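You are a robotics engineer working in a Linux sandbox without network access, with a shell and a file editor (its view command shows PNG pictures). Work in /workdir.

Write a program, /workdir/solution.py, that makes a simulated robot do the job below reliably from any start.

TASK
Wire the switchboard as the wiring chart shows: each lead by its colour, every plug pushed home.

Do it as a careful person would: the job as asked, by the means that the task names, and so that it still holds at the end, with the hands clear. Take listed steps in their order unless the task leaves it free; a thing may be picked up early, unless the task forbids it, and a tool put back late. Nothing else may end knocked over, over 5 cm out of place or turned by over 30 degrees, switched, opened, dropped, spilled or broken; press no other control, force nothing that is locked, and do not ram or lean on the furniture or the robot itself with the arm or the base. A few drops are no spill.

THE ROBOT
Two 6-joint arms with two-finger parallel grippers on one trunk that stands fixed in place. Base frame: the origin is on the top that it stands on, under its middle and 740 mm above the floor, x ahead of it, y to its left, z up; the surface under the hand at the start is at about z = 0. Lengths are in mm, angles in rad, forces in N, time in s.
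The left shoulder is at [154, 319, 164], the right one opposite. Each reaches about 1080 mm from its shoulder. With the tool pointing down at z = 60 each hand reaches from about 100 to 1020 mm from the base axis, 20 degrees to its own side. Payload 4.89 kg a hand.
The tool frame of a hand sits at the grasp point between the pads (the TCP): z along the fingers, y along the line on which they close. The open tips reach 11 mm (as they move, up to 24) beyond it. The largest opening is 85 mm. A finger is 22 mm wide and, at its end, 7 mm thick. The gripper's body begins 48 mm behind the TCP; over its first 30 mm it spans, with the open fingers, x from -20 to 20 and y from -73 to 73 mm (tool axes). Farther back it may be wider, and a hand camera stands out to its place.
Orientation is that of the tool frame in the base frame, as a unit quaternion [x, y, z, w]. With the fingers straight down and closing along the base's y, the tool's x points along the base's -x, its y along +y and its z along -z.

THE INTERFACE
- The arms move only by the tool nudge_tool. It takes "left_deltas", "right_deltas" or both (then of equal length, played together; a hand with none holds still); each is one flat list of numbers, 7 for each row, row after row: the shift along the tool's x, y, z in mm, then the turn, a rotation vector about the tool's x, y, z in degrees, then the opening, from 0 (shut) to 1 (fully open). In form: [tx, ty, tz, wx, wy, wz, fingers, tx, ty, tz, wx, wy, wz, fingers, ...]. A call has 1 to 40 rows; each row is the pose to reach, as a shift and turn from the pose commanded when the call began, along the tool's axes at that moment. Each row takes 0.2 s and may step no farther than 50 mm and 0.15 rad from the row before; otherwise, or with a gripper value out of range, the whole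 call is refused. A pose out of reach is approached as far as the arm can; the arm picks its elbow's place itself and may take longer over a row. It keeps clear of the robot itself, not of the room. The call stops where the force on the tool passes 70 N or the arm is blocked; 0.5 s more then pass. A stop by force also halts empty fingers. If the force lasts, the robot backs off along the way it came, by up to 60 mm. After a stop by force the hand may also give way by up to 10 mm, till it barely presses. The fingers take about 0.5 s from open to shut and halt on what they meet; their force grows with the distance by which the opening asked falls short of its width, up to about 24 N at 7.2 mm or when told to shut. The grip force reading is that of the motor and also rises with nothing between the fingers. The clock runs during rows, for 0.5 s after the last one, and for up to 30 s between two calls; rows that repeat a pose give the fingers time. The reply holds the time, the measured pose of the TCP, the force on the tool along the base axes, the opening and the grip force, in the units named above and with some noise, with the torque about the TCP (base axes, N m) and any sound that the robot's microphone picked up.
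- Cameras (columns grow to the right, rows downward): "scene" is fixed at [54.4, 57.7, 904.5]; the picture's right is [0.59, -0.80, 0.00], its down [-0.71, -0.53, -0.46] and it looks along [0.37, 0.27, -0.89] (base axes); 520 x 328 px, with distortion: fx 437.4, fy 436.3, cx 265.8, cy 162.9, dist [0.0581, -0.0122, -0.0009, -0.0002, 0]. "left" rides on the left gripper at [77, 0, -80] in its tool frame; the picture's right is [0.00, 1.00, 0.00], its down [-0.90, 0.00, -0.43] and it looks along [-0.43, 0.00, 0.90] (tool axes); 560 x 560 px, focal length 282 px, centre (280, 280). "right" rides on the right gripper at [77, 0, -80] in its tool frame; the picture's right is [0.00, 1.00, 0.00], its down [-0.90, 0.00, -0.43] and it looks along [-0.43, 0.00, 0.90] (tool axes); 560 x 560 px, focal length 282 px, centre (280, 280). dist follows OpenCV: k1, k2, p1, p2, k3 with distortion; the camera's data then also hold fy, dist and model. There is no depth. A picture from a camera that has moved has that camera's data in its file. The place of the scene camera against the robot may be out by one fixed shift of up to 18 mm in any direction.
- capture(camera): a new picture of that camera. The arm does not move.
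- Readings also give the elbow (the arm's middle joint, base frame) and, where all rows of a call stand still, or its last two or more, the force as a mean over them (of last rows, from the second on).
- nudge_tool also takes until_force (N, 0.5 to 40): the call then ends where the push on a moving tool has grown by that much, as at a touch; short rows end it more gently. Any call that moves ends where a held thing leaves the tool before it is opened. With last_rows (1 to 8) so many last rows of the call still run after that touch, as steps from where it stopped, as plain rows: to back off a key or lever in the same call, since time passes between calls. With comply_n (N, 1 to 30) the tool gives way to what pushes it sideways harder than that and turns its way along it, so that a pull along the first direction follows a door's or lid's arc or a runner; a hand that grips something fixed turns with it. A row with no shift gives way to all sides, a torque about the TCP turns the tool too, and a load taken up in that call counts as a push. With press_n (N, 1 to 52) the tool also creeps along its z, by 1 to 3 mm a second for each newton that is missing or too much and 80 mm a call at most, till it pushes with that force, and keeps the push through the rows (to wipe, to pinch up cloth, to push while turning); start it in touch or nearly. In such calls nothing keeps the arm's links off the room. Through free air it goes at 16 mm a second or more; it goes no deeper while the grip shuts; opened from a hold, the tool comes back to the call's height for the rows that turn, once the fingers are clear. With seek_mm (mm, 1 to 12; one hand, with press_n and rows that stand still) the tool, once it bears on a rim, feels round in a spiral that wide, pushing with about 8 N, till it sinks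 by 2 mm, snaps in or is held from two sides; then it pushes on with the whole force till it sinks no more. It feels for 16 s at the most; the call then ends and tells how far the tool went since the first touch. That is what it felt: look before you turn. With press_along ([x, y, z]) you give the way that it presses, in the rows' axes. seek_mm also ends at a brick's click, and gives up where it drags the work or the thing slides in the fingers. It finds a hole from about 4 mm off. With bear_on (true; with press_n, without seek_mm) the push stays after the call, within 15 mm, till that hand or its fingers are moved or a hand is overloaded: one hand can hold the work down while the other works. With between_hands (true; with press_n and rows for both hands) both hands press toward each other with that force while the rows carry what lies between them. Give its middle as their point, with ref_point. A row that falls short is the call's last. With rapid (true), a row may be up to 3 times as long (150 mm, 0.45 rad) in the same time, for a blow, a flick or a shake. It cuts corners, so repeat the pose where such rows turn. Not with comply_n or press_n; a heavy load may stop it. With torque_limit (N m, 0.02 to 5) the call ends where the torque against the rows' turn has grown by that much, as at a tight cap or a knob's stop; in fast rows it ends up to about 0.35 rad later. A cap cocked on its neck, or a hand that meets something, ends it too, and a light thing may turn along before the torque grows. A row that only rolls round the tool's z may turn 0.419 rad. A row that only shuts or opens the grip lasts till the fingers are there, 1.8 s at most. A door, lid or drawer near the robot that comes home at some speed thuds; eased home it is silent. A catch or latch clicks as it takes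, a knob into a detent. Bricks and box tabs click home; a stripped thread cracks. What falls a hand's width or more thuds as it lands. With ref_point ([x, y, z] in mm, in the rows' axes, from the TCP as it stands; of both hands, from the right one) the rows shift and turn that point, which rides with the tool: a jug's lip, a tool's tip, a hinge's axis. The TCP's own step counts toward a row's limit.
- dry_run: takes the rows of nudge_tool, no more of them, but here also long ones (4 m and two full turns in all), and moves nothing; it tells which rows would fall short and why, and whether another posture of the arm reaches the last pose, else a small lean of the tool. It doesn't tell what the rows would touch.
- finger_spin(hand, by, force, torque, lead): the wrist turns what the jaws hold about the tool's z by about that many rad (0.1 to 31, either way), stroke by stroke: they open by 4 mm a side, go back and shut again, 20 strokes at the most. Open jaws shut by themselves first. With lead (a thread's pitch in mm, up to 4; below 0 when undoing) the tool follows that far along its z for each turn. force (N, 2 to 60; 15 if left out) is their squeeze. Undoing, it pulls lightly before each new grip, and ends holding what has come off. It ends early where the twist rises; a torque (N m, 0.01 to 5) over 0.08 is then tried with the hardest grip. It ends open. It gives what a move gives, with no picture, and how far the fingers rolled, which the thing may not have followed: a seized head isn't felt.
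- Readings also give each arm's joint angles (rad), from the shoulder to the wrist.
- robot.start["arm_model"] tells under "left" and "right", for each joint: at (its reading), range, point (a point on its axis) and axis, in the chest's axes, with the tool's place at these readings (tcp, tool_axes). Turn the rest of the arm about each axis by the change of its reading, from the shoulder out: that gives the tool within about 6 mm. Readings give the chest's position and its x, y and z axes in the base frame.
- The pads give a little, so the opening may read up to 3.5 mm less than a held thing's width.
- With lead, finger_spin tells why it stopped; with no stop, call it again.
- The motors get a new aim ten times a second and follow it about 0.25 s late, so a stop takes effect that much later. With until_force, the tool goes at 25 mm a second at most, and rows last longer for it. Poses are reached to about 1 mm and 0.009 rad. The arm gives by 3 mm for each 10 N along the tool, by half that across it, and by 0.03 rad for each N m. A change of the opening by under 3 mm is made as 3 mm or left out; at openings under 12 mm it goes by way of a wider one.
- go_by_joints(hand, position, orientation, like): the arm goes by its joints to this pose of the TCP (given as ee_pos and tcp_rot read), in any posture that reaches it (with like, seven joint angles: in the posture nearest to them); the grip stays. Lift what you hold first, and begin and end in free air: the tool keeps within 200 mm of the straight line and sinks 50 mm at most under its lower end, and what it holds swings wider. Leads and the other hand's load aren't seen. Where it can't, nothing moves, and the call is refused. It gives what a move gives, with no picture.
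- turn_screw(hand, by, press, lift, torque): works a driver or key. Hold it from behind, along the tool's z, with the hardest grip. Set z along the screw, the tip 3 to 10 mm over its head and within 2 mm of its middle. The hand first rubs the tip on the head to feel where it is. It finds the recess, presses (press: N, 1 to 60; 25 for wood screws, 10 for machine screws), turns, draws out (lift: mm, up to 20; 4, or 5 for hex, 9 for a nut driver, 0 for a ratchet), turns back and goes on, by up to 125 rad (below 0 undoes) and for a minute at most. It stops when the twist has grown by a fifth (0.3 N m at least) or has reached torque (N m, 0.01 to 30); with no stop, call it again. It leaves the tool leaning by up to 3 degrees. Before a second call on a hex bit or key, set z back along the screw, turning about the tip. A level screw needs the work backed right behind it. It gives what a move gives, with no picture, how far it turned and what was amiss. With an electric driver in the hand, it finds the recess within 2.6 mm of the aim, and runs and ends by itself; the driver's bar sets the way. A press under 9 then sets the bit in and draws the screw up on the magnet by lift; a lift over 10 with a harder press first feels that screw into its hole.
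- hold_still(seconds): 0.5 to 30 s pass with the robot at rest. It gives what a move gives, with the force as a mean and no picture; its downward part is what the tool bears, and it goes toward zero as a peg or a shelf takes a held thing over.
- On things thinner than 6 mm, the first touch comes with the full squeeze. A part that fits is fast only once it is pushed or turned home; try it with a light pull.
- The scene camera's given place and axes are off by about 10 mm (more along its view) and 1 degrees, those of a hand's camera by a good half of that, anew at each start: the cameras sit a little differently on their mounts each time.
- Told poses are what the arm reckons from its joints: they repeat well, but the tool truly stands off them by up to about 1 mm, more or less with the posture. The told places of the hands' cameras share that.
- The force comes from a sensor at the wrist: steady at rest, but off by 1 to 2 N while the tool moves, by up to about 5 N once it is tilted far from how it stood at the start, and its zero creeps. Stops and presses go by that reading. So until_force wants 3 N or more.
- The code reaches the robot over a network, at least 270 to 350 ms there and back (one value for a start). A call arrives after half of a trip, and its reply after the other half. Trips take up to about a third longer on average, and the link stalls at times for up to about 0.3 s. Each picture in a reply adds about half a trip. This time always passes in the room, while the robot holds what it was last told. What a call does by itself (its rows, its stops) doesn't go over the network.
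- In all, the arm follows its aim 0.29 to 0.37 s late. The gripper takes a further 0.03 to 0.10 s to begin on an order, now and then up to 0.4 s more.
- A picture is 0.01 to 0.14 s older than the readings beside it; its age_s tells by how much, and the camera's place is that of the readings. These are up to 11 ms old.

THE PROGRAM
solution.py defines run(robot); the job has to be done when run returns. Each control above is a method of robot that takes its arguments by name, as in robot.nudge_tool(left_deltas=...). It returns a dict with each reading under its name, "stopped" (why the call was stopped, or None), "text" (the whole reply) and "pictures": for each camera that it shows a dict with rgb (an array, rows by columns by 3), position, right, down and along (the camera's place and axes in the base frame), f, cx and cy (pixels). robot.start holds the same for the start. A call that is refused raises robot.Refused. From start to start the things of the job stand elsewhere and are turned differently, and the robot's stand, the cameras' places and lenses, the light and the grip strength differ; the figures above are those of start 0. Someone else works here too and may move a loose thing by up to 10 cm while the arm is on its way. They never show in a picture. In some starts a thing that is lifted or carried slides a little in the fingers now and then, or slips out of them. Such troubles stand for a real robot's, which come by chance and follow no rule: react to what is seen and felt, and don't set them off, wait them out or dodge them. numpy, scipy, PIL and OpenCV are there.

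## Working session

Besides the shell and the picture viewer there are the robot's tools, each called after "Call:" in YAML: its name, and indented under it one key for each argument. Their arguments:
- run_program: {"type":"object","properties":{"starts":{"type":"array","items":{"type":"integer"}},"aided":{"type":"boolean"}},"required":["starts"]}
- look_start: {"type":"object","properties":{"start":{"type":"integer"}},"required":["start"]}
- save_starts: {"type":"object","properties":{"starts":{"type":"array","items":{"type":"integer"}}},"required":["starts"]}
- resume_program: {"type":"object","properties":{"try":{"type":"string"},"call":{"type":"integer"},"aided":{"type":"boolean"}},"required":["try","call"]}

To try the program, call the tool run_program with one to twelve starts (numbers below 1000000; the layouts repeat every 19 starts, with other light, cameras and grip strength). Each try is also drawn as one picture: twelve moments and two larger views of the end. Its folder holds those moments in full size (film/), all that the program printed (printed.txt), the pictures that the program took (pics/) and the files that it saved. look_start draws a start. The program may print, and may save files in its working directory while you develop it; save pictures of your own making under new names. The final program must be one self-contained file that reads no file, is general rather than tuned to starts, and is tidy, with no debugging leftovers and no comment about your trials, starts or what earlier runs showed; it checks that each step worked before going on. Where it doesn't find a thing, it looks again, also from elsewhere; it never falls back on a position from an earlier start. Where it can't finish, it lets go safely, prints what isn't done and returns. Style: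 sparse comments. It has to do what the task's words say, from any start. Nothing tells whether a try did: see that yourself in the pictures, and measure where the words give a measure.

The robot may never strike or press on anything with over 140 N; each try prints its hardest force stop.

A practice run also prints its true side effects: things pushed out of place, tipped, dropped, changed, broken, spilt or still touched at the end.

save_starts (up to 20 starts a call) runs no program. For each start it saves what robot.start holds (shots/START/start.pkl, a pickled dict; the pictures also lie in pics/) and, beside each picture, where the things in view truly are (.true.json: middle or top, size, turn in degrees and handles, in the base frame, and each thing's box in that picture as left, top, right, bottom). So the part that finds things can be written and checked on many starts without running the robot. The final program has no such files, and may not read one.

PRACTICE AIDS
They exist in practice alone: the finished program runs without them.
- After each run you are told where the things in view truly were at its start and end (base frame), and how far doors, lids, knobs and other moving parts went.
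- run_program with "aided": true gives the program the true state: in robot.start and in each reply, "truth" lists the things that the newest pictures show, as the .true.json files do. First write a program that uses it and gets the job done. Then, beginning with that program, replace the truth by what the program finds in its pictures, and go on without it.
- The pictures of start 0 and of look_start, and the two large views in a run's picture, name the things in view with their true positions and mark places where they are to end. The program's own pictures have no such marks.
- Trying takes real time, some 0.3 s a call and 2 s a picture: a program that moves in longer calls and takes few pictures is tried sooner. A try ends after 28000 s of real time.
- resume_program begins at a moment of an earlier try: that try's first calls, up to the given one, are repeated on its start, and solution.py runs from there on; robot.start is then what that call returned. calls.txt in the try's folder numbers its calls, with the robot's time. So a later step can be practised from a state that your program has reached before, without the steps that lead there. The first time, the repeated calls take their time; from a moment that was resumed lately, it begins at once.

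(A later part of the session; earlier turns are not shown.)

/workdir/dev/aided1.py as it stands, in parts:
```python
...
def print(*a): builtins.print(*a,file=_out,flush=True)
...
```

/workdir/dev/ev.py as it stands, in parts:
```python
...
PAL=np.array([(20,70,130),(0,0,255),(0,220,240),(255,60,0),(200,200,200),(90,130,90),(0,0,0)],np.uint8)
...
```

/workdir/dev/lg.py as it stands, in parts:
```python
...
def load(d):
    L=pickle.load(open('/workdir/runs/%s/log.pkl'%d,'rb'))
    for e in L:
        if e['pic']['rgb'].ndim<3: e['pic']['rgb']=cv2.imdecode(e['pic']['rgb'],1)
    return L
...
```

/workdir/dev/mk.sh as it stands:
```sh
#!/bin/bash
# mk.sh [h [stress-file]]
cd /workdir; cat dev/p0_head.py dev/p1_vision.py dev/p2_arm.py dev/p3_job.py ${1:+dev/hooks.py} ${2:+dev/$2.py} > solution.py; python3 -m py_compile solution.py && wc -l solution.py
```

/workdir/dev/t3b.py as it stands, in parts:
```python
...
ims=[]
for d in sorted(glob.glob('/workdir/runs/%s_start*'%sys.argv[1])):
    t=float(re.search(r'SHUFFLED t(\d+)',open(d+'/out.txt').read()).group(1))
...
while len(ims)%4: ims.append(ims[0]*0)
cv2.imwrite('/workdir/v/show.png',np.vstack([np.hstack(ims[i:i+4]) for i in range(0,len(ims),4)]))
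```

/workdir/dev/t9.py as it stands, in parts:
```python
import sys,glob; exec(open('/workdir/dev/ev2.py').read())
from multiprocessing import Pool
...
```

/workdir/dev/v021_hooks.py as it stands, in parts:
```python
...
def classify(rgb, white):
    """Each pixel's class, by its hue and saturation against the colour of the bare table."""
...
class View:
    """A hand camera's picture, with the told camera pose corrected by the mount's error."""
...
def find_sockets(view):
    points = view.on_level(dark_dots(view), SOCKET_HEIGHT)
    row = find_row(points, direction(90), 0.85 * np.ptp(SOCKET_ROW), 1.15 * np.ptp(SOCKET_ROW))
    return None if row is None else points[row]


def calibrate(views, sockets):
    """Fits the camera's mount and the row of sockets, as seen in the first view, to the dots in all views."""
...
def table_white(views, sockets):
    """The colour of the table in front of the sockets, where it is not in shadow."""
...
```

```bash
cd /workdir; cat runs/022_*/printed.txt | sort | uniq -c | head; ls runs/022_start810003/pics | tail -8; head -c 1200 runs/022_start810003/calls.txt; cat runs/022_start810003/pics/$(ls runs/022_start810003/pics | grep json | tail -1); grep -c . runs/022_start810003/calls.txt; grep -il "heard\|thud\|pop" runs/022_*/calls.txt
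```

```text
523_left.json
523_left.png
526_left.json
526_left.png
529_left.json
529_left.png
532_left.json
532_left.png
1 2.5 s nudge_tool
2 2.9 s dry_run
3 5.5 s nudge_tool
4 5.8 s capture
5 6.4 s dry_run
6 8.7 s nudge_tool
7 9.0 s capture
8 9.5 s dry_run
9 12.5 s nudge_tool
10 12.8 s capture
11 13.4 s dry_run
12 15.6 s nudge_tool
13 15.9 s capture
14 16.4 s dry_run
15 18.6 s nudge_tool
16 19.0 s capture
17 19.5 s dry_run
18 22.7 s nudge_tool
19 23.1 s capture
20 23.6 s dry_run
21 26.1 s nudge_tool
22 26.4 s capture
23 27.2 s dry_run
24 29.4 s nudge_tool
25 29.8 s capture
26 30.5 s dry_run
27 33.1 s nudge_tool
28 33.4 s capture
29 34.0 s dry_run
30 35.9 s nudge_tool
31 36.2 s capture
32 36.8 s dry_run
33 38.6 s nudge_tool
34 38.9 s capture
35 39.5 s dry_run
36 42.1 s nudge_tool
37 42.5 s capture
38 43.0 s dry_run
39 44.8 s nudge_tool
40 45.2 s capture
41 45.8 s dry_run
42 47.5 s nudge_tool
43 47.8 s capture
44 48.5 s dry_run
45 50.7 s nudge_tool
46 51.0 s capture
47 51.6 s dry_run
48 53.6 s nudge_tool
49 53.9 s capture
50 59.4 s dry_run
51 59.7 s dry_run
52 62.6 s nudge_tool
53 62.9 s capture
54 64.6 s nudge_tool
55 65.8 s nudge_tool
56 67.0 s nudge_tool
57 71.6 s nudge_tool
58 73.0 s nudge_tool
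59 75.1 s nudge_tool
60 75.6 s dry_run
61 75.9 s dry_run
62 81.6 s nudge_tool
63 82.0 s dry_run
64 85.0 {"position": [204.0, 89.0, 300.6], "right": [0.0005, 1.0, -0.0013], "down": [0.9036, 0.0001, 0.4283], "along": [0.4283, -0.0013, -0.9036], "f": 282.3, "cx": 280.0, "cy": 280.0, "age_s": 0.027}483
```

View /workdir/runs/022_start810003/film.png

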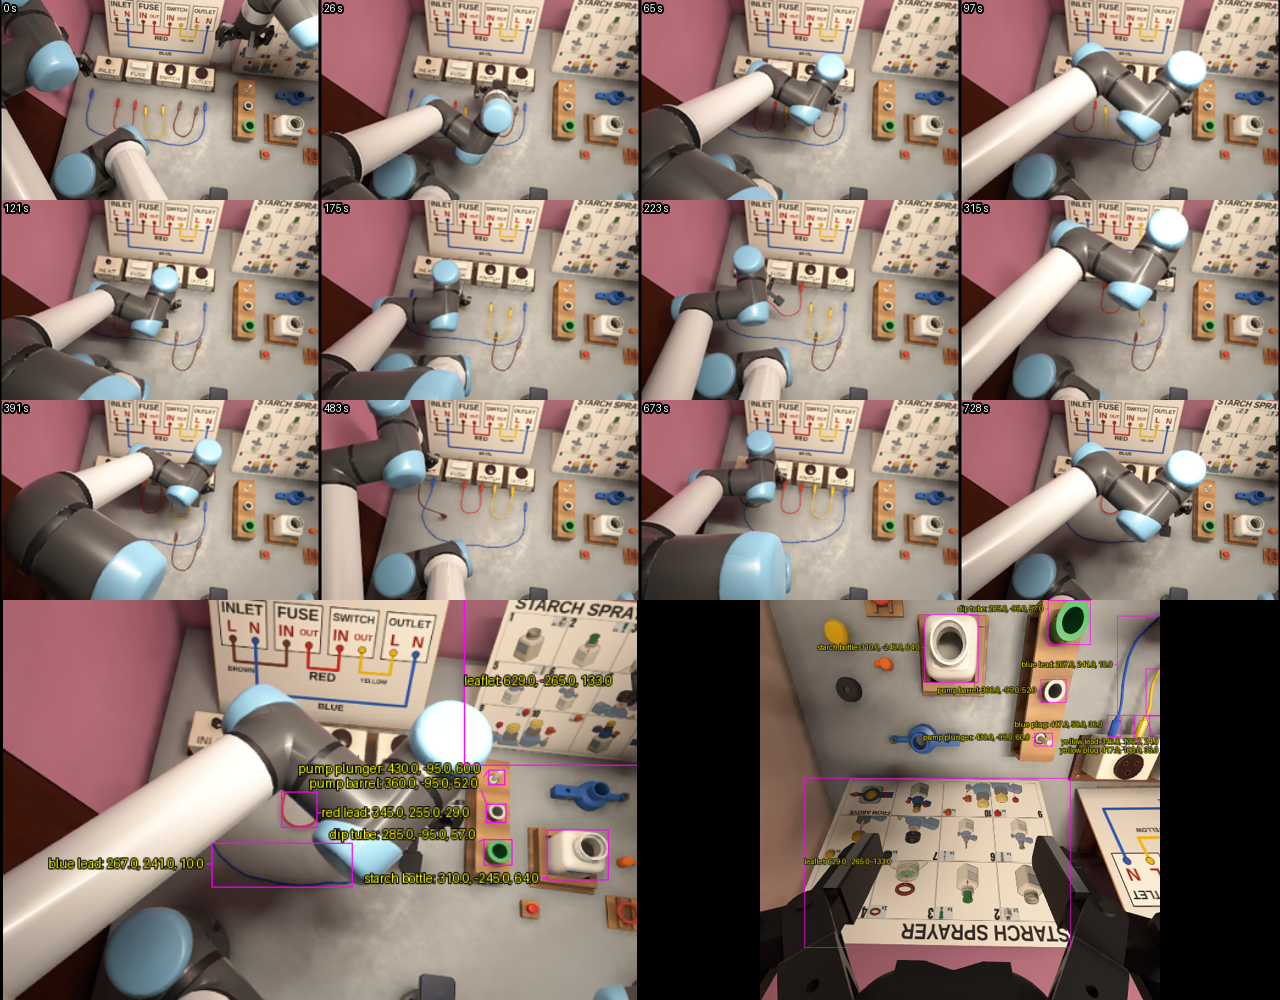

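```bash
cd /workdir && cat > dev/pics.py <<'E'
# pics.py RUN first last [all] -> v/show.png (no-hook runs); pics.py NNN end -> last middle survey view of each start
import sys,glob,json,cv2,numpy as np
def entries(d):
    return [(int(f.split('/')[-1].split('_')[0]),json.load(open(f)),f[:-4]+'png') for f in sorted(glob.glob(d+'/pics/*_left.json'),key=lambda f:int(f.split('/')[-1].split('_')[0]))]
mid=lambda j:abs(j['position'][1]-255)<12 and abs(j['position'][2]-310)<6
ims=[]
if sys.argv[2]=='end':
    for d in sorted(glob.glob('/workdir/runs/%s_start*'%sys.argv[1])):
        n,j,f=[e for e in entries(d) if mid(e[1])][-1]; im=cv2.resize(cv2.imread(f)[120:345],None,fx=1.1,fy=1.1); cv2.putText(im,d.split('start')[1],(3,14),0,0.5,(0,255,0),1); ims.append(im)
    cols=3
else:
    for n,j,f in entries('/workdir/runs/'+sys.argv[1]):
        if int(sys.argv[2])<=n<=int(sys.argv[3]) and (len(sys.argv)>4 and (mid(j) or j['position'][2]<250 or j['position'][2]>320) or mid(j)):
            im=cv2.resize(cv2.imread(f)[:420],None,fx=0.65,fy=0.65,interpolation=cv2.INTER_AREA); cv2.putText(im,str(n),(3,14),0,0.5,(0,255,0),1); ims.append(im)
    cols=5; print(len(ims)); ims=ims[:20]
while len(ims)%cols: ims.append(ims[0]*0)
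cv2.imwrite('/workdir/v/show.png',np.vstack([np.hstack(ims[i:i+cols]) for i in range(0,len(ims),cols)]))
E
python3 dev/pics.py 022 end; cp v/show.png v/end.png; python3 dev/pics.py 022_start810003 60 330
```

```text
7
```

View /workdir/v/end.png

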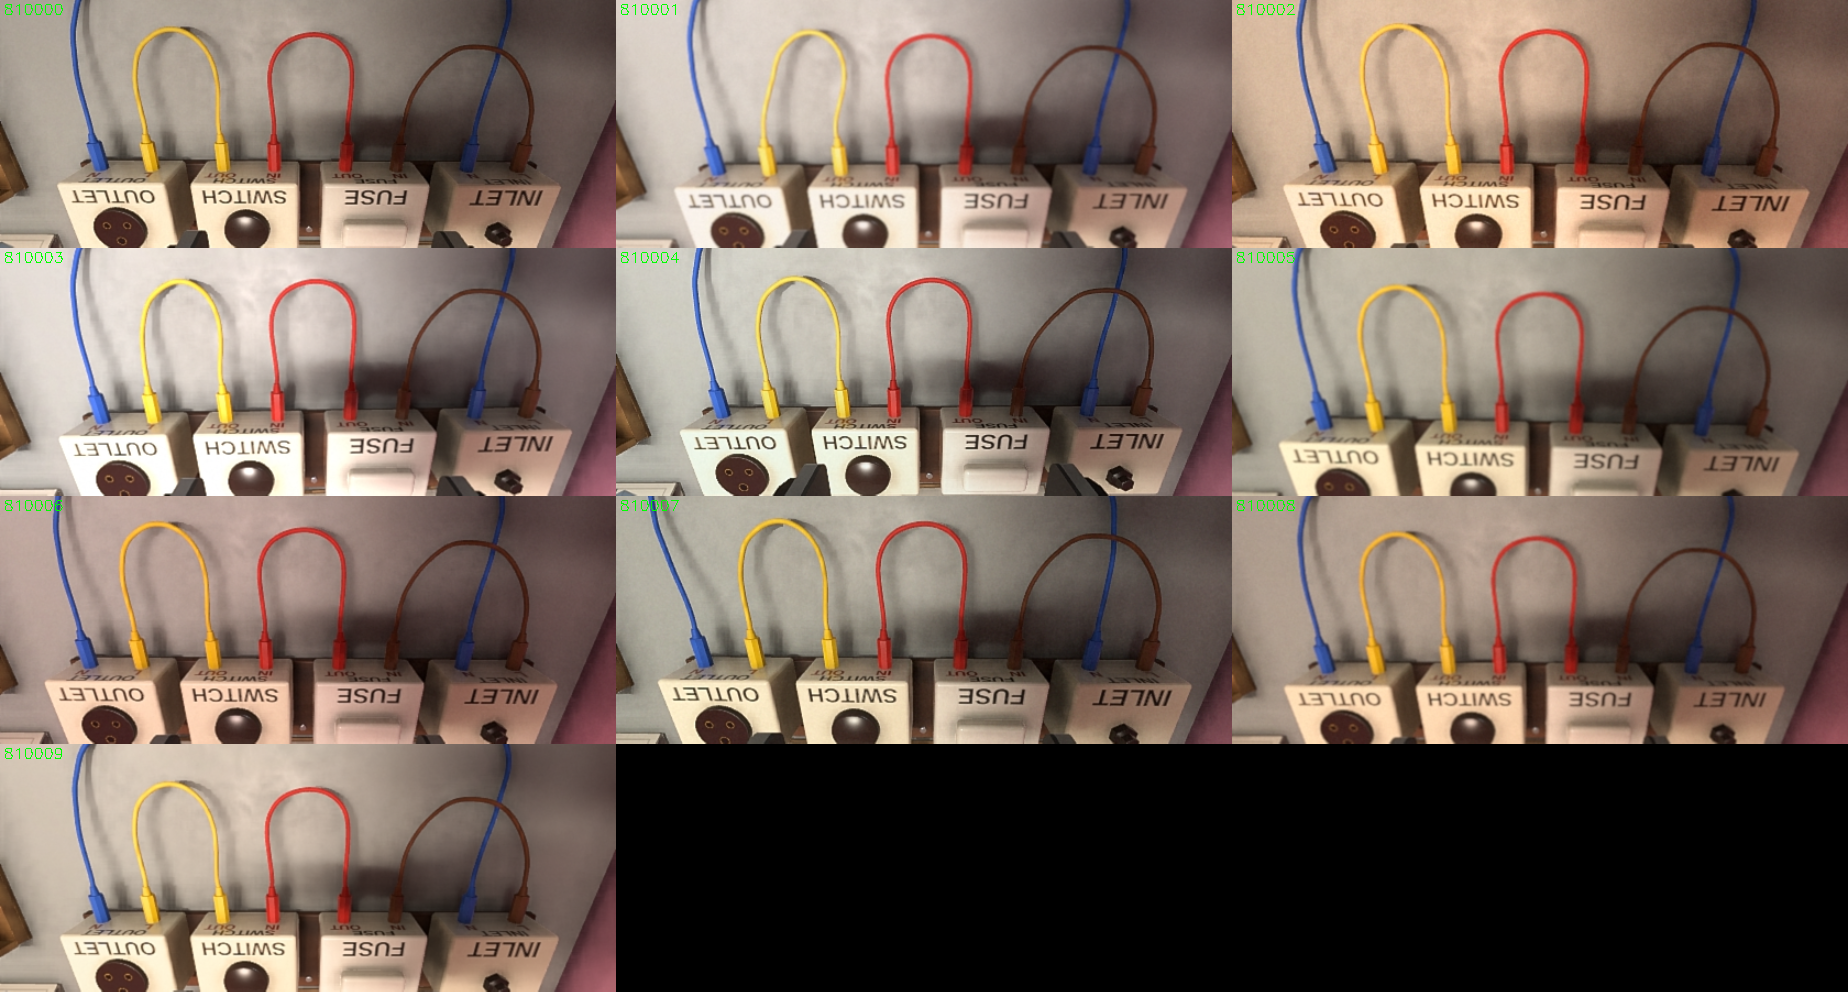

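View /workdir/v/show.png

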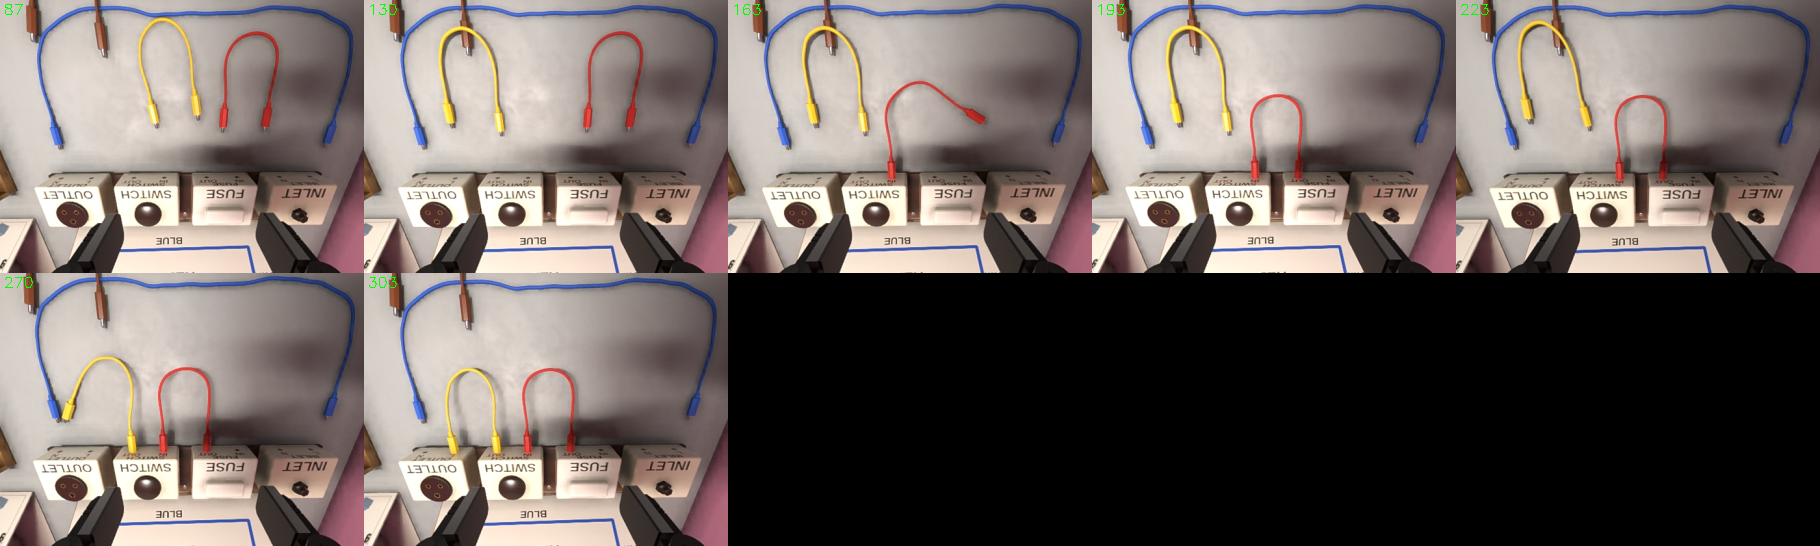

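```bash
cd /workdir && cat > dev/t10.py <<'E'
import sys,glob,json; exec(open('/workdir/dev/ev2.py').read())
d='/workdir/runs/022_start810003'
E=[(int(f.split('/')[-1].split('_')[0]),json.load(open(f)),f[:-4]+'png') for f in sorted(glob.glob(d+'/pics/*_left.json'))]
def pic(e): return dict(e[1],rgb=cv2.imread(e[2])[:,:,::-1].copy())
cal=[View(pic(e),np.zeros(6)) for e in E[:7]]; mount,S=calibrate(cal,find_sockets(cal[0])); white=table_white(cal,S); print(mount,white)
ims=[];lab=[]
for e in E:
    if (90<e[0]<125 or 195<e[0]<260) and e[1]['position'][2]<200:
        p=pic(e); print(e[0],e[1]['position']); im=p['rgb'][200:420,200:360,::-1].copy(); l=PAL[classify(p['rgb'],white)][200:420,200:360]
        cv2.putText(im,str(e[0]),(3,14),0,0.5,(0,255,0),1); ims.append(im); lab.append(l)
cv2.imwrite('/workdir/v/show.png',cv2.resize(np.vstack([np.hstack(ims[:9]),np.hstack(lab[:9])]),None,fx=1.3,fy=1.3))
E
python3 dev/t10.py
```

```text
Traceback (most recent call last):
  File "/workdir/dev/t10.py", line 5, in <module>
    cal=[View(pic(e),np.zeros(6)) for e in E[:7]]; mount,S=calibrate(cal,find_sockets(cal[0])); white=table_white(cal,S); print(mount,white)
                                                           ~~~~~~~~~^^^^^^^^^^^^^^^^^^^^^^^^^^
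  File "<string>", line 196, in calibrate
  File "<string>", line 121, in project
TypeError: unsupported operand type(s) for -: 'NoneType' and 'float'
```

```bash
cd /workdir && ls && ls dev && wc -l solution.py && cmp solution.py dev/final_a.py && cat dev/t10.py && cat dev/mk.sh
```

```text
__pycache__
dev
pics
runs
shots
solution.py
start0
v
aided1.py
anom.py
ba0.py
base.py
ev.py
ev2.py
ev_find.py
final_a.py
geo.py
hooks.py
hv.py
kin.py
lg.py
mk.sh
mont.py
old_core.py
p0_head.py
p1_vision.py
p2_arm.py
p3_job.py
pics.py
seq.py
show.py
shuffle.py
slips.py
sum.py
t1.py
t10.py
t2.py
t3.py
t3b.py
t4.py
t5.py
t6.py
t7.py
t8.py
t9.py
v014_hooks.py
v018_hooks.py
v021_hooks.py
1195 solution.py
import sys,glob,json; exec(open('/workdir/dev/ev2.py').read())
d='/workdir/runs/022_start810003'
E=[(int(f.split('/')[-1].split('_')[0]),json.load(open(f)),f[:-4]+'png') for f in sorted(glob.glob(d+'/pics/*_left.json'))]
def pic(e): return dict(e[1],rgb=cv2.imread(e[2])[:,:,::-1].copy())
cal=[View(pic(e),np.zeros(6)) for e in E[:7]]; mount,S=calibrate(cal,find_sockets(cal[0])); white=table_white(cal,S); print(mount,white)
ims=[];lab=[]
for e in E:
    if (90<e[0]<125 or 195<e[0]<260) and e[1]['position'][2]<200:
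        p=pic(e); print(e[0],e[1]['position']); im=p['rgb'][200:420,200:360,::-1].copy(); l=PAL[classify(p['rgb'],white)][200:420,200:360]
        cv2.putText(im,str(e[0]),(3,14),0,0.5,(0,255,0),1); ims.append(im); lab.append(l)
cv2.imwrite('/workdir/v/show.png',cv2.resize(np.vstack([np.hstack(ims[:9]),np.hstack(lab[:9])]),None,fx=1.3,fy=1.3))
#!/bin/bash
# mk.sh [h [stress-file]]
cd /workdir; cat dev/p0_head.py dev/p1_vision.py dev/p2_arm.py dev/p3_job.py ${1:+dev/hooks.py} ${2:+dev/$2.py} > solution.py; python3 -m py_compile solution.py && wc -l solution.py
```

```bash
cd /workdir && cat dev/p0_head.py dev/p1_vision.py
```

```text
"""Wires the switchboard by its chart with the left hand. Lengths are in mm, angles in degrees."""
import itertools
from collections import Counter, namedtuple
from contextlib import suppress

import cv2
import numpy as np
from scipy import ndimage
from scipy.optimize import least_squares
from scipy.spatial.transform import Rotation

COLOURS = ("brown", "red", "yellow", "blue")
BARE, OTHER, HIDDEN = 4, 5, 6  # pixel classes beside the four colours
UP = np.array([0.0, 0.0, 1.0])

# Switchboard: its sockets along their row, from left to right, and heights over the table.
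SOCKET_ROW = np.array([205.0, 155.0, 85.0, 35.0, -35.0, -85.0, -155.0, -205.0])
SOCKET_HEIGHT, MODULE_HEIGHT = 36.0, 66.0

# Plug, from the middle of its body toward the pin; the body, boot and start of the cord as (from, to, radius).
BODY_HALF, BODY_RADIUS, PIN_TIP = 13.7, 6.2, 23.7
PLUG_PARTS = ((-13.7, 13.7, 6.4), (-21.3, -13.7, 3.5), (-30.0, -21.3, 2.3))

# Hand, in the tool frame.
FINGER_REACH, FINGER_HALF_WIDTH, FINGER_THICKNESS = 25.0, 11.0, 7.0
HAND_SECTIONS = ((-11, 11, 18, 24), (-11, 11, 24, 15), (-11, 11, 24, -15), (-19, 19, 45, -25), (-19, 19, 65, -70),
                 (-55, 97, 22, -85), (-37, 37, 42, -95))  # x from, x to, half width in y, z
ARM_RADIUS = 68.0

TRAVEL_HEIGHT, HANGING_HEIGHT = 95.0, 255.0
UNKNOWN_HEIGHT = 125.0  # allowed for whatever else stands on the table
CLUTTER_LIMIT = 30

Plug = namedtuple("Plug", "colour centre axis")
Grip = namedtuple("Grip", "back opening turn tilt roll")
Scene = namedtuple("Scene", "views seated proud loose")


class Trouble(Exception):
    """A step did not work out."""


def unit(v):
    return np.asarray(v, float) / np.linalg.norm(v)


def direction(heading):
    return np.array([np.cos(np.radians(heading)), np.sin(np.radians(heading)), 0.0])


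def heading_of(v):
    return float(np.degrees(np.arctan2(v[1], v[0])))


def pitch_of(v):
    return float(np.degrees(np.arcsin(unit(v)[2])))


def orient(heading=0.0, tilt=0.0, roll=0.0):
    """Tool axes with the fingers down; tilt swings the wrist back, roll swings it to the right."""
    turn = Rotation.from_euler("ZXY", [heading, roll, -tilt], degrees=True)
    return turn.as_matrix() @ np.diag([-1.0, 1.0, -1.0])


def turned(thing, axis, angle):
    return Rotation.from_rotvec(angle * axis, degrees=True).as_matrix() @ thing


def lattice(*axes):
    return np.stack(np.meshgrid(*axes, indexing="ij"), axis=-1).astype(float)


def disc(diameter):
    return cv2.getStructuringElement(cv2.MORPH_ELLIPSE, (diameter, diameter))


def classify(rgb, white):
    """Each pixel's class, by its hue and saturation against the colour of the bare table."""
    x = (cv2.GaussianBlur(rgb.astype(np.float32), (0, 0), 0.8) + 3) / white
    total = x.sum(axis=2)
    u, v = (x[..., 0] - x[..., 1]) / total, (x[..., 1] - x[..., 2]) / total
    shadow = cv2.medianBlur(np.clip(1000 * u, 0, 90).astype(np.uint8), 71) / 1000  # shadows are reddish
    brown = (u > np.maximum(shadow + 0.035, 0.05)) & (v > 0.018) & (v > 0.15 * u) & (v < 0.7 * u)
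    brown |= (total < 0.8) & (u > 0.19) & (u < 0.37) & (v > 0) & (v < 0.7 * u)
    red = (u > 0.19) & (v > -0.1 * u) & (v <= 0.15 * u)
    yellow = (v > 0.12) & (v > 0.9 * u)
    blue = (v < -0.11) & (u < 0.12)
    bare = (u > -0.04) & (u < 0.11) & (np.abs(v) < 0.045) & (total > 0.9)
    return np.select([brown, red, yellow, blue, bare], range(5), OTHER).astype(np.uint8)


class View:
    """A hand camera's picture, with the told camera pose corrected by the mount's error."""

    def __init__(self, picture, mount):
        self.picture = picture
        self.rgb = picture["rgb"]
        self.f = picture["f"]
        self.centre = np.array([picture["cx"], picture["cy"]]) - 0.5
        self.told_axes = np.stack([picture[k] for k in ("right", "down", "along")], axis=1)
        self.labels = None
        self.set_mount(mount)

    def set_mount(self, mount):
        self.position = np.array(self.picture["position"]) + self.told_axes @ mount[3:]
        self.axes = self.told_axes @ Rotation.from_rotvec(mount[:3], degrees=True).as_matrix()

    def set_labels(self, white, p, R, width):
        """Classifies the pixels; those where the hand may be in the way count as hidden."""
        self.labels = classify(self.rgb, white)
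        reach = FINGER_REACH if width < 40 else 14.0
        gap = width / 2 - 1.5
        corners = [[FINGER_HALF_WIDTH + 1, -gap, reach], [FINGER_HALF_WIDTH + 1, gap, reach], [-40.0, 0.0, reach]]
        left, right, far = self.project(p + np.array(corners) @ R.T)
        columns = np.arange(self.labels.shape[1])
        between = (columns > left[0] + 2) & (columns < right[0] - 2)
        self.labels[int(min(left[1], right[1])):, ~between] = HIDDEN
        self.labels[int(far[1]):] = HIDDEN

    def project(self, points):
        q = (np.asarray(points) - self.position) @ self.axes
        return self.centre + self.f * q[..., :2] / np.maximum(q[..., 2:], 1e-3)

    def on_level(self, pixels, z):
        n = (np.asarray(pixels, float) - self.centre) / self.f
        rays = np.concatenate([n, np.ones_like(n[..., :1])], axis=-1) @ self.axes.T
        return self.position + rays * (z - self.position[2]) / np.minimum(rays[..., 2:], -1e-3)

    def scale(self, point):
        """Pixels per mm at a point."""
        return self.f / max((point - self.position) @ self.axes[:, 2], 30.0)

    def sample(self, image, points, outside):
        pixels = np.rint(self.project(points)).astype(int)
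        inside = np.all((pixels >= 0) & (pixels < image.shape[1::-1]), axis=-1)
        values = np.full(inside.shape + image.shape[2:], outside, image.dtype)
        values[inside] = image[pixels[inside][:, 1], pixels[inside][:, 0]]
        return values

    def labels_at(self, points):
        return self.sample(self.labels, points, HIDDEN)


def dark_dots(view):
    """Middles of the small, dark, filled ellipses in a picture."""
    grey = cv2.GaussianBlur(view.rgb.astype(np.float32).mean(axis=2), (0, 0), 0.6)
    dark = 1 - grey / (cv2.morphologyEx(grey, cv2.MORPH_CLOSE, disc(21)) + 1)
    count, labels, stats, _ = cv2.connectedComponentsWithStats((dark > 0.3).astype(np.uint8))
    dots = []
    for i in range(1, count):
        x, y, w, h, area = stats[i]
        if not 8 <= area <= 300 or min(x, y) < 3 or x + w > grey.shape[1] - 3 or y + h > grey.shape[0] - 3:
            continue
        box = np.s_[y - 3:y + h + 3, x - 3:x + w + 3]
        blob = (labels[box] == i).astype(np.uint8)
        spread = np.linalg.eigvalsh(np.cov(np.nonzero(blob)) + np.eye(2) / 12)
        if area < 0.9 * 4 * np.pi * np.sqrt(spread.prod()) or spread[1] > 9 * spread[0]:
            continue
        row, column = ndimage.center_of_mass(np.clip(dark[box] - 0.12, 0, None) * cv2.dilate(blob, np.ones((3, 3))))
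        dots.append((x - 3 + column, y - 3 + row))
    return np.array(dots).reshape(-1, 2)


def find_row(points, leftward, shortest, longest):
    """Indices of eight points that are spaced like the sockets, from left to right, or None."""
    shares = SOCKET_ROW / np.ptp(SOCKET_ROW)
    best, row = 0.02, None
        span = np.linalg.norm(a - b)
        if shortest < span < longest and (a - b) @ leftward > 0.7 * span:
            gaps = np.linalg.norm(((a + b) / 2 + np.outer(shares, a - b))[:, None] - points, axis=2)
            if gaps.min(axis=1).max() / span < best:
                best, row = gaps.min(axis=1).max() / span, gaps.argmin(axis=1)
    return row


def find_sockets(view):
    points = view.on_level(dark_dots(view), SOCKET_HEIGHT)
    row = find_row(points, direction(90), 0.85 * np.ptp(SOCKET_ROW), 1.15 * np.ptp(SOCKET_ROW))
    return None if row is None else points[row]


def calibrate(views, sockets):
    """Fits the camera's mount and the row of sockets, as seen in the first view, to the dots in all views."""
    def row(x):
        return np.r_[x[6:8], SOCKET_HEIGHT] + np.outer(SOCKET_ROW, direction(x[8]))

    def errors(x):
        out = [x[:3] * 0.2, x[3:6] * 0.02]
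        for view, seen, pixels in matches:
            view.set_mount(x[:6])
            out.append((view.project(row(x)[seen]) - pixels).ravel())
        return np.concatenate(out)

    views[0].set_mount(np.zeros(6))
    matches = [(views[0], np.arange(8), views[0].project(sockets))]
    x = least_squares(errors, np.r_[np.zeros(6), sockets.mean(axis=0)[:2], heading_of(sockets[0] - sockets[-1])]).x
    dots = [dark_dots(view) for view in views]
    for gate in (24.0, 10.0, 4.0, 2.0, 1.5):
        matches = []
        for view, found in zip(views, dots):
            view.set_mount(x[:6])
            gaps = np.linalg.norm(view.project(row(x))[:, None] - found, axis=2)
            seen = np.flatnonzero(gaps.min(axis=1, initial=99.0) < gate)
            if len(seen):
                matches.append((view, seen, found[gaps[seen].argmin(axis=1)]))
        x = least_squares(errors, x, loss="cauchy", f_scale=gate / 3).x
    if sum(len(seen) for _, seen, _ in matches) < 25 or len(matches) < 5:
        raise Trouble("the sockets were not seen well enough")
    return x[:6], row(x)


def table_white(views, sockets):
    """The colour of the table in front of the sockets, where it is not in shadow."""
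    back = np.cross(UP, unit(sockets[0] - sockets[-1]))
    points = np.concatenate([(np.linspace(sockets[0], sockets[-1], 40) + d * back) * [1, 1, 0]
                             for d in range(30, 250, 10)])
    pixels = np.concatenate([view.sample(view.rgb, points, 0) for view in views]) + 3.0
    pixels = pixels[pixels.min(axis=1) > 20]
    return np.median(pixels[pixels.sum(axis=1) >= np.median(pixels.sum(axis=1))], axis=0)


def read_chart(view):
    """The colour of the dot at each of the chart's eight terminals, from left to right, or None."""
    labels = np.where(view.labels == HIDDEN, BARE, view.labels)
    dots, colours = [], []
    for k, colour in enumerate(COLOURS):
        depth = cv2.GaussianBlur(cv2.distanceTransform((labels == k).astype(np.uint8), cv2.DIST_L2, 5), (0, 0), 1.0)
        peaks = (depth == cv2.dilate(depth, disc(19))) & (depth > 2.0) & (depth < 9.0)
        for y, x in np.argwhere(peaks)[np.argsort(-depth[peaks])[:30]]:
            dots.append((x, y))
            colours.append(colour)
    row = find_row(np.array(dots, float), view.axes[1, :2], 150.0, 500.0)
    wiring = [] if row is None else [colours[i] for i in row]
    return wiring if Counter(wiring) == Counter(COLOURS * 2) else None


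def outline_distance(view, plug, pixels):
    """How far pixels lie outside the plug's outline, in pixels."""
    side = unit(np.cross(plug.axis, view.position - plug.centre))
    angles = np.arange(12) * np.pi / 6
    ring = np.outer(np.cos(angles), side) + np.outer(np.sin(angles), np.cross(side, plug.axis))
    distance = np.full(len(pixels), np.inf)
    for start, end, radius in PLUG_PARTS:
        points = view.project(np.concatenate([plug.centre + s * plug.axis + radius * ring for s in (start, end)]))
        hull = points[cv2.convexHull(points.astype(np.float32), returnPoints=False).ravel()]
        edges = np.roll(hull, -1, axis=0) - hull
        normals = edges[:, ::-1] * [1, -1] / (np.linalg.norm(edges, axis=1, keepdims=True) + 1e-9)
        distance = np.minimum(distance, (pixels @ normals.T - (hull * normals).sum(axis=1)).max(axis=1))
    return distance


def evidence(view, plug, margin, rear_only=False):
    """The pixels in and around a plug's outline that tell something, and whether each has its colour."""
    k, scale = COLOURS.index(plug.colour), view.scale(plug.centre)
    middle = view.project(plug.centre)
    low = np.maximum(middle - scale * (28 + margin), 0).astype(int)
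    high = np.minimum(middle + scale * (28 + margin), view.labels.shape[::-1]).astype(int)
    pixels = lattice(np.arange(low[0], high[0]), np.arange(low[1], high[1])).reshape(-1, 2)
    labels = view.labels[pixels[:, 1].astype(int), pixels[:, 0].astype(int)]
    tail = view.project(plug.centre + (PLUG_PARTS[-1][0] + 4) * plug.axis)
    keep = np.isin(labels, (k, BARE, OTHER)) & ((pixels - tail) @ (middle - tail) > 0)
    if rear_only:
        keep &= (pixels - middle) @ (middle - tail) < 0
    keep[keep] = outline_distance(view, plug, pixels[keep]) < margin * scale
    return pixels[keep], labels[keep] == k


def likeness(plug, views):
    """How well the views show a plug at this pose: the overlap of its outline with its colour, 0 to 1."""
    both = either = 0.0
    for view in views:
        pixels, coloured = evidence(view, plug, 4.0)
        inside = outline_distance(view, plug, pixels) < 0
        both += (inside & coloured).sum() / view.scale(plug.centre) ** 2
        either += (inside | coloured).sum() / view.scale(plug.centre) ** 2
    return both / max(either, 200.0)


def fit_plug(plug, views, slack, side=None, margins=(5.0, 2.5), rear_only=False):
    """Shifts and turns a plug till its outline fits the views.

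    slack tells how far it may be off: along its axis, sideways, upward, in heading and in pitch.
    """
    side = unit(np.cross(UP, plug.axis)) if side is None else side
    frame = np.array([plug.axis, side, np.cross(plug.axis, side)])

    def moved(x):
        return Plug(plug.colour, plug.centre + x[:3] @ frame, unit(np.r_[1.0, np.radians(x[3:])] @ frame))

    def errors(x):
        out = [x / slack]
        for view, pixels, coloured in seen:
            softness = max(0.3 * margin * view.scale(plug.centre), 1.0)
            cover = 0.5 - 0.5 * np.tanh(outline_distance(view, moved(x), pixels) / softness)
            out.append((cover - coloured) * np.sqrt(softness) * 0.8)
        return np.concatenate(out)

    x = np.zeros(5)
    for margin in margins:
        seen = [(view, *evidence(view, moved(x), margin, rear_only)) for view in views]
        seen = [s for s in seen if len(s[1]) > 40]
        x = least_squares(errors, x, x_scale=[1, 1, 1, 4, 4], ftol=1e-3, max_nfev=12).x
    return moved(x)


def plug_template(heading):
    """A plug from above at 2 mm a cell: plus on its body and cord, minus beside and ahead of them."""
    cells = lattice(np.arange(-31.5, 30.5), np.arange(-31.5, 30.5)) + 1
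    s, t = cells @ direction(heading)[:2], np.abs(cells @ direction(heading + 90)[:2])
    areas = ((1.0, (np.abs(s) < 13) & (t < 5)), (-0.5, (np.abs(s) < 13) & (t > 8.5) & (t < 12.5)),
             (-0.25, (s > 18) & (s < 26) & (t < 6)), (0.25, (s > -28) & (s < -16) & (t < 2)),
             (-0.15, (s > -28) & (s < -19) & (t > 5.5) & (t < 9.5)))
    return sum(weight * area / area.sum() for weight, area in areas).reshape(31, 2, 31, 2).sum(axis=(1, 3))


def plug_guesses(view, cells, allowed, colour):
    """Places on the table's grid of 2 mm cells where one view shows something like a plug."""
    labels = view.labels_at(cells + BODY_RADIUS * UP)
    image = np.where(labels == COLOURS.index(colour), 1.0, 0.3 * (labels < BARE))
    headings = np.arange(0, 360, 15)
    scores = np.array([cv2.filter2D(image, -1, plug_template(h)) for h in headings])
    best = scores.max(axis=0) * allowed
    peaks = (best == cv2.dilate(best, disc(9))) & (best > 0.72)
    return [Plug(colour, cells[i, j] + BODY_RADIUS * UP, direction(headings[scores[:, i, j].argmax()]))
            for i, j in np.argwhere(peaks)[np.argsort(-best[peaks])[:4]]]


def lies_on_table(plug, views):
    """Whether bare table shows around a plug."""
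    ring = plug.centre + 18 * np.array([direction(heading) for heading in range(0, 360, 10)])
    labels = np.concatenate([view.labels_at(ring) for view in views])
    return 2 * np.count_nonzero(labels == BARE) > np.count_nonzero(labels == OTHER)


def find_plugs(views, cells, allowed, colour, seated):
    """The loose plugs of one colour that the views show, the likeliest first."""
    found, explained = [], list(seated)
    for view in views:
        for guess in plug_guesses(view, cells, allowed, colour):
            pixel = view.project(guess.centre)
            if any(outline_distance(view, plug, pixel[None])[0] < 0 for plug in explained):
                continue
            options = [Plug(colour, view.on_level(pixel, z), way * guess.axis)
                       for z in (6, 13, 21, 30, 40) for way in (1, -1)]
            plug = max(options, key=lambda p: likeness(p, views) - 0.001 * p.centre[2])
            plug = fit_plug(plug, views, np.array([5, 5, 2, 15, 5]))
            plug = max(plug, plug._replace(axis=-plug.axis), key=lambda p: likeness(p, views))
            found.append((likeness(plug, views), plug))
            if found[-1][0] > 0.75:
                explained.append(plug)
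    plugs = []
    for score, plug in sorted(found, key=lambda item: -item[0]):
        apart = all(np.linalg.norm(plug.centre - other.centre) > 11 for other in plugs + seated)
        if score > 0.7 and apart and lies_on_table(plug, views):
            plugs.append(plug)
    return plugs[:2 - len(seated)]


def plug_in_socket(views, colour, socket, inward):
    """The plug that sticks in a socket, or None, and how far it stands out from home."""
    home = Plug(colour, socket - BODY_HALF * inward, inward)
    options = [home._replace(centre=home.centre - out * inward) for out in (0, 4, 8)]
    plug = max(options, key=lambda p: likeness(p, views))
    if likeness(plug, views) < 0.4:
        return None, None
    plug = fit_plug(plug, views, np.array([4, 0.5, 0.02, 2, 0.05]), rear_only=True)
    return (plug, (home.centre - plug.centre) @ inward) if likeness(plug, views) > 0.6 else (None, None)


def table_map(views, cells):
    """The cells of the open table top, on which at most leads lie."""
    bare = np.any([view.labels_at(cells) == BARE for view in views], axis=0).astype(np.uint8)
    bare = cv2.morphologyEx(cv2.morphologyEx(bare, cv2.MORPH_OPEN, disc(3)), cv2.MORPH_CLOSE, disc(17))
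    parts, _ = ndimage.label(bare)
    return parts == np.argmax(np.bincount(parts.ravel())[1:]) + 1


def clutter_around(views, plug, radius=BODY_RADIUS):
    """Points near a plug, or a piece of cord, that the views show to be taken by something else of the leads."""
    points = lattice(np.arange(-36, 37, 2), np.arange(-36, 37, 2), np.arange(2, 51, 4)).reshape(-1, 3)
    points[:, :2] += plug.centre[:2]
    taken, free = np.zeros(len(points), int), np.zeros(len(points), bool)
    for view in views:
        labels = view.labels_at(points)
        own = labels == COLOURS.index(plug.colour)
        own[own] = (outline_distance(view, plug, view.project(points[own]))
                    < (radius - BODY_RADIUS + 2) * view.scale(plug.centre))
        taken += (labels < BARE) & ~own
        free |= labels == BARE
    return points[~free & (taken >= np.where(points[:, 2] < 3, 1, 2))]


def cord_pieces(views, cells, plug):
    """Straight pieces of a plug's cord that lie on the table near it, pointing toward the plug."""
    labels = np.array([view.labels_at(cells + 2 * UP) for view in views])
    shown = (labels == COLOURS.index(plug.colour)).sum(axis=0)
    points = cells[shown >= np.clip((labels != HIDDEN).sum(axis=0), 1, 2)] + 2 * UP
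    distances = np.linalg.norm(points - plug.centre, axis=1)
    pieces = []
    for point in points[np.argsort(distances)][(np.sort(distances) > 38) & (np.sort(distances) < 130)]:
        near = points[np.linalg.norm(points - point, axis=1) < 12]
        if len(near) < 10 or any(np.linalg.norm(piece.centre - point) < 10 for piece in pieces):
            continue
        spread, axes = np.linalg.eigh(np.cov(near.T))
        if spread[1] < 3.5 and spread[2] > 30:
            way = np.sign(axes[:, 2] @ (plug.centre - point))
            pieces.append(Plug(plug.colour, near.mean(axis=0), way * axes[:, 2]))
    return pieces


def touches_others(views, cells, table, colour):
    """Whether a lead crosses another one, or lies against it."""
    for view in views:
        labels = view.labels_at(cells + 2 * UP)
        parts = [ndimage.label(table & (labels == k))[0] for k in range(len(COLOURS))]
        leads = [(part > 0) & (np.bincount(part.ravel())[part] > 40) for part in parts]
        own = leads.pop(COLOURS.index(colour))
        if np.any(ndimage.binary_dilation(own, iterations=3) & np.any(leads, axis=0)):
            return True
    return False


def cord_bend(view, plug):
    """How far a hanging lead bows out to the left of the line between its ends, in pixels."""
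    own = (view.labels == COLOURS.index(plug.colour)).astype(np.uint8)
    start = end = view.project(plug.centre - 19 * plug.axis)
    own[int(start[1]):] = 0
    reached = own * cv2.circle(np.zeros_like(own), (int(start[0]), int(start[1])), 6, 1, -1)
    while (front := cv2.dilate(reached, disc(5)) * own - reached).any():
        reached += front
        end = np.argwhere(front).mean(axis=0)[::-1]
    if np.linalg.norm(end - start) < 80:
        return 0.0
    return float((np.argwhere(reached)[:, ::-1] - start).mean(axis=0) @ (unit(end - start)[::-1] * [-1, 1]))


def settled(plug):
    """A fitted plug with the small errors in height and pitch taken out that lying on the table rules out."""
    pitch, height = np.radians(pitch_of(plug.axis)), plug.centre[2]
    if height < BODY_RADIUS + 2:
        pitch *= abs(pitch) > np.radians(2.4)
        height = BODY_RADIUS + BODY_HALF * abs(pitch)
    axis = direction(heading_of(plug.axis)) * np.cos(pitch) + UP * np.sin(pitch)
    return Plug(plug.colour, np.r_[plug.centre[:2], height], axis)
```

```bash
cd /workdir && cat dev/p2_arm.py
```

```text
class Arm:
    """Moves one hand through poses given in the base frame."""

    def __init__(self, robot, side):
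        self.robot, self.side = robot, side
        self.reading = robot.start
        self.model = robot.start["arm_model"][side]
        self.chest = np.array(robot.start["chest position"], float)
        self.opening = 85.0
        self.base = self.chest * UP + self.model["point"][0]
        self.wall = self.base[1] + 80 + ARM_RADIUS  # till the wall has been seen, keep close to the arm's base
        self.hub = self.p

    @property
    def p(self):
        return np.array(self.reading[self.side + "_ee_pos"], float)

    @property
    def R(self):
        return Rotation.from_quat(self.reading[self.side + "_tcp_rot"]).as_matrix()

    @property
    def force(self):
        return np.array(self.reading[self.side + "_contact_force"], float)

    @property
    def width(self):
        return self.reading[self.side + "_width"]

    def rows(self, poses):
        p0, R0 = self.p, self.R
        rows = [[*(R0.T @ (p - p0)), *Rotation.from_matrix(R0.T @ R).as_rotvec(degrees=True), self.opening / 85.0]
                for p, R in poses]
        return {self.side + "_deltas": [float(v) for row in rows for v in row]}

    def nudge(self, poses, **options):
        self.reading = self.robot.nudge_tool(**self.rows(poses), **options)
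        return self.reading

    def steps(self, path, step, turn=7.0, start=None):
        poses, (p0, R0) = [], start or (self.p, self.R)
        for p, R in path:
            w = Rotation.from_matrix(R0.T @ R).as_rotvec()
            n = int(np.ceil(max(np.linalg.norm(p - p0) / step, np.degrees(np.linalg.norm(w)) / turn, 1)))
            poses += [(p0 + (p - p0) * k / n, R0 @ Rotation.from_rotvec(w * k / n).as_matrix())
                      for k in range(1, n + 1)]
            p0, R0 = p, R
        return poses

    def follow(self, path, step=35.0):
        poses = self.steps(path, step)
        for k in range(0, len(poses), 40):
            reply = self.nudge(poses[k:k + 40])
            if reply["stopped"] or np.linalg.norm(self.p - poses[k:k + 40][-1][0]) > 8:
                raise Trouble(f"the hand did not get where it was sent ({reply['stopped']})")

    def go(self, p, R=None, step=35.0):
        self.follow([(np.asarray(p, float), self.R if R is None else R)], step)

    def settle(self, p, R, tolerance=0.6):
        for _ in range(3):
            if np.linalg.norm(self.p - p) < tolerance:
                break
            self.go(p, R)

    def feel(self, p, R, force=3.5, step=1.5):
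        """Goes toward a pose, slowly over the last 12 mm; tells whether something was touched on the way."""
        length = np.linalg.norm(p - self.p)
        near = (p + (self.p - p) * min(12 / max(length, 1), 1), R)
        poses = self.steps([near], max(4.0, length / 25)) + self.steps([(p, R)], step, start=near)
        return bool(self.nudge(poses, until_force=force)["stopped"])

    def press(self, along, force, **options):
        """Pushes along a direction; tells whether a snap was heard."""
        way = (self.R.T @ along).tolist()
        for _ in range(2):
            poses = [(self.p, self.R)] * (3 if options else 8)
            snapped = "snap" in self.nudge(poses, press_n=force, press_along=way, **options)["text"]
            if snapped or options or -self.force @ along > 0.75 * force:
                break
        return snapped

    def ease(self):
        """Takes back the push that a press has left on the arm."""
        self.nudge([(self.p + 0.25 * self.force * [1, 1, 0], self.R)])

    def set_fingers(self, opening):
        self.opening = opening
        self.nudge([(self.p, self.R)] * (1 if opening == 0 else 3))

    def posture(self, p, R, q):
        """The joint angles near q for a tool pose, and a point on each joint's axis."""
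        m = self.model
        for _ in range(40):
            turn, shift, points, axes = np.eye(3), self.chest, [], []
            turns = Rotation.from_rotvec(np.array(m["axis"]) * (q - m["at"])[:, None]).as_matrix()
            for point, axis, own in zip(np.array(m["point"]), m["axis"], turns):
                points.append(turn @ point + shift)
                axes.append(turn @ axis)
                turn, shift = turn @ own, shift + turn @ (point - own @ point)
            tcp, points, axes = turn @ m["tcp"] + shift, np.array(points), np.array(axes)
            twist = Rotation.from_matrix(R @ (turn @ np.array(m["tool_axes"]).T).T).as_rotvec()
            error = np.r_[p - tcp, 300 * twist]
            if np.linalg.norm(error) < 1.0:
                return q, points
            J = np.hstack([np.cross(axes, tcp - points), 300 * axes]).T * (np.ptp(m["range"], axis=1) > 0)
            dq = np.linalg.solve(J.T @ J + 25 * np.eye(len(q)), J.T @ error)
            q = q + dq / max(1.0, np.abs(dq).max() / 0.4)
        return None, None

    def can_follow(self, path):
        """Whether a path is in reach, with the elbow and the wrist off the wall on the left."""
        q = np.array(self.reading[self.side + "_joint angles"], float)
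        low, high = np.array(self.model["range"]).T
        limit = max(self.wall - ARM_RADIUS, self.posture(self.p, self.R, q)[1][3:5, 1].max() + 1)
        for p, R in self.steps(path, 50.0, 30.0):
            q, points = self.posture(p, R, q)
            if q is None or np.any((q < low - 1e-3) | (q > high + 1e-3)) or points[3:5, 1].max() > limit:
                return False
        return "every row is in reach" in self.robot.dry_run(**self.rows(self.steps(path, 200.0, 90.0)))["text"]

    def route(self, path):
        """A way into a path that starts at travelling height: straight, or by the middle of the work."""
        heights = (max(self.p[2], path[0][0][2]), max(path[0][0][2], TRAVEL_HEIGHT))
        for lead_in in [[]] + [[(np.r_[self.hub[:2], z], orient(h))] for z in heights for h in (0, 90, -90)]:
            if self.can_follow(lead_in + path):
                return lead_in + path
        return None

    def travel(self, p, R, step=35.0, then=()):
        path = self.route([(p, R), *then])
        if path is None:
            raise Trouble("the hand has no clear way")
        self.follow(path[:len(path) - len(then)], step)
```

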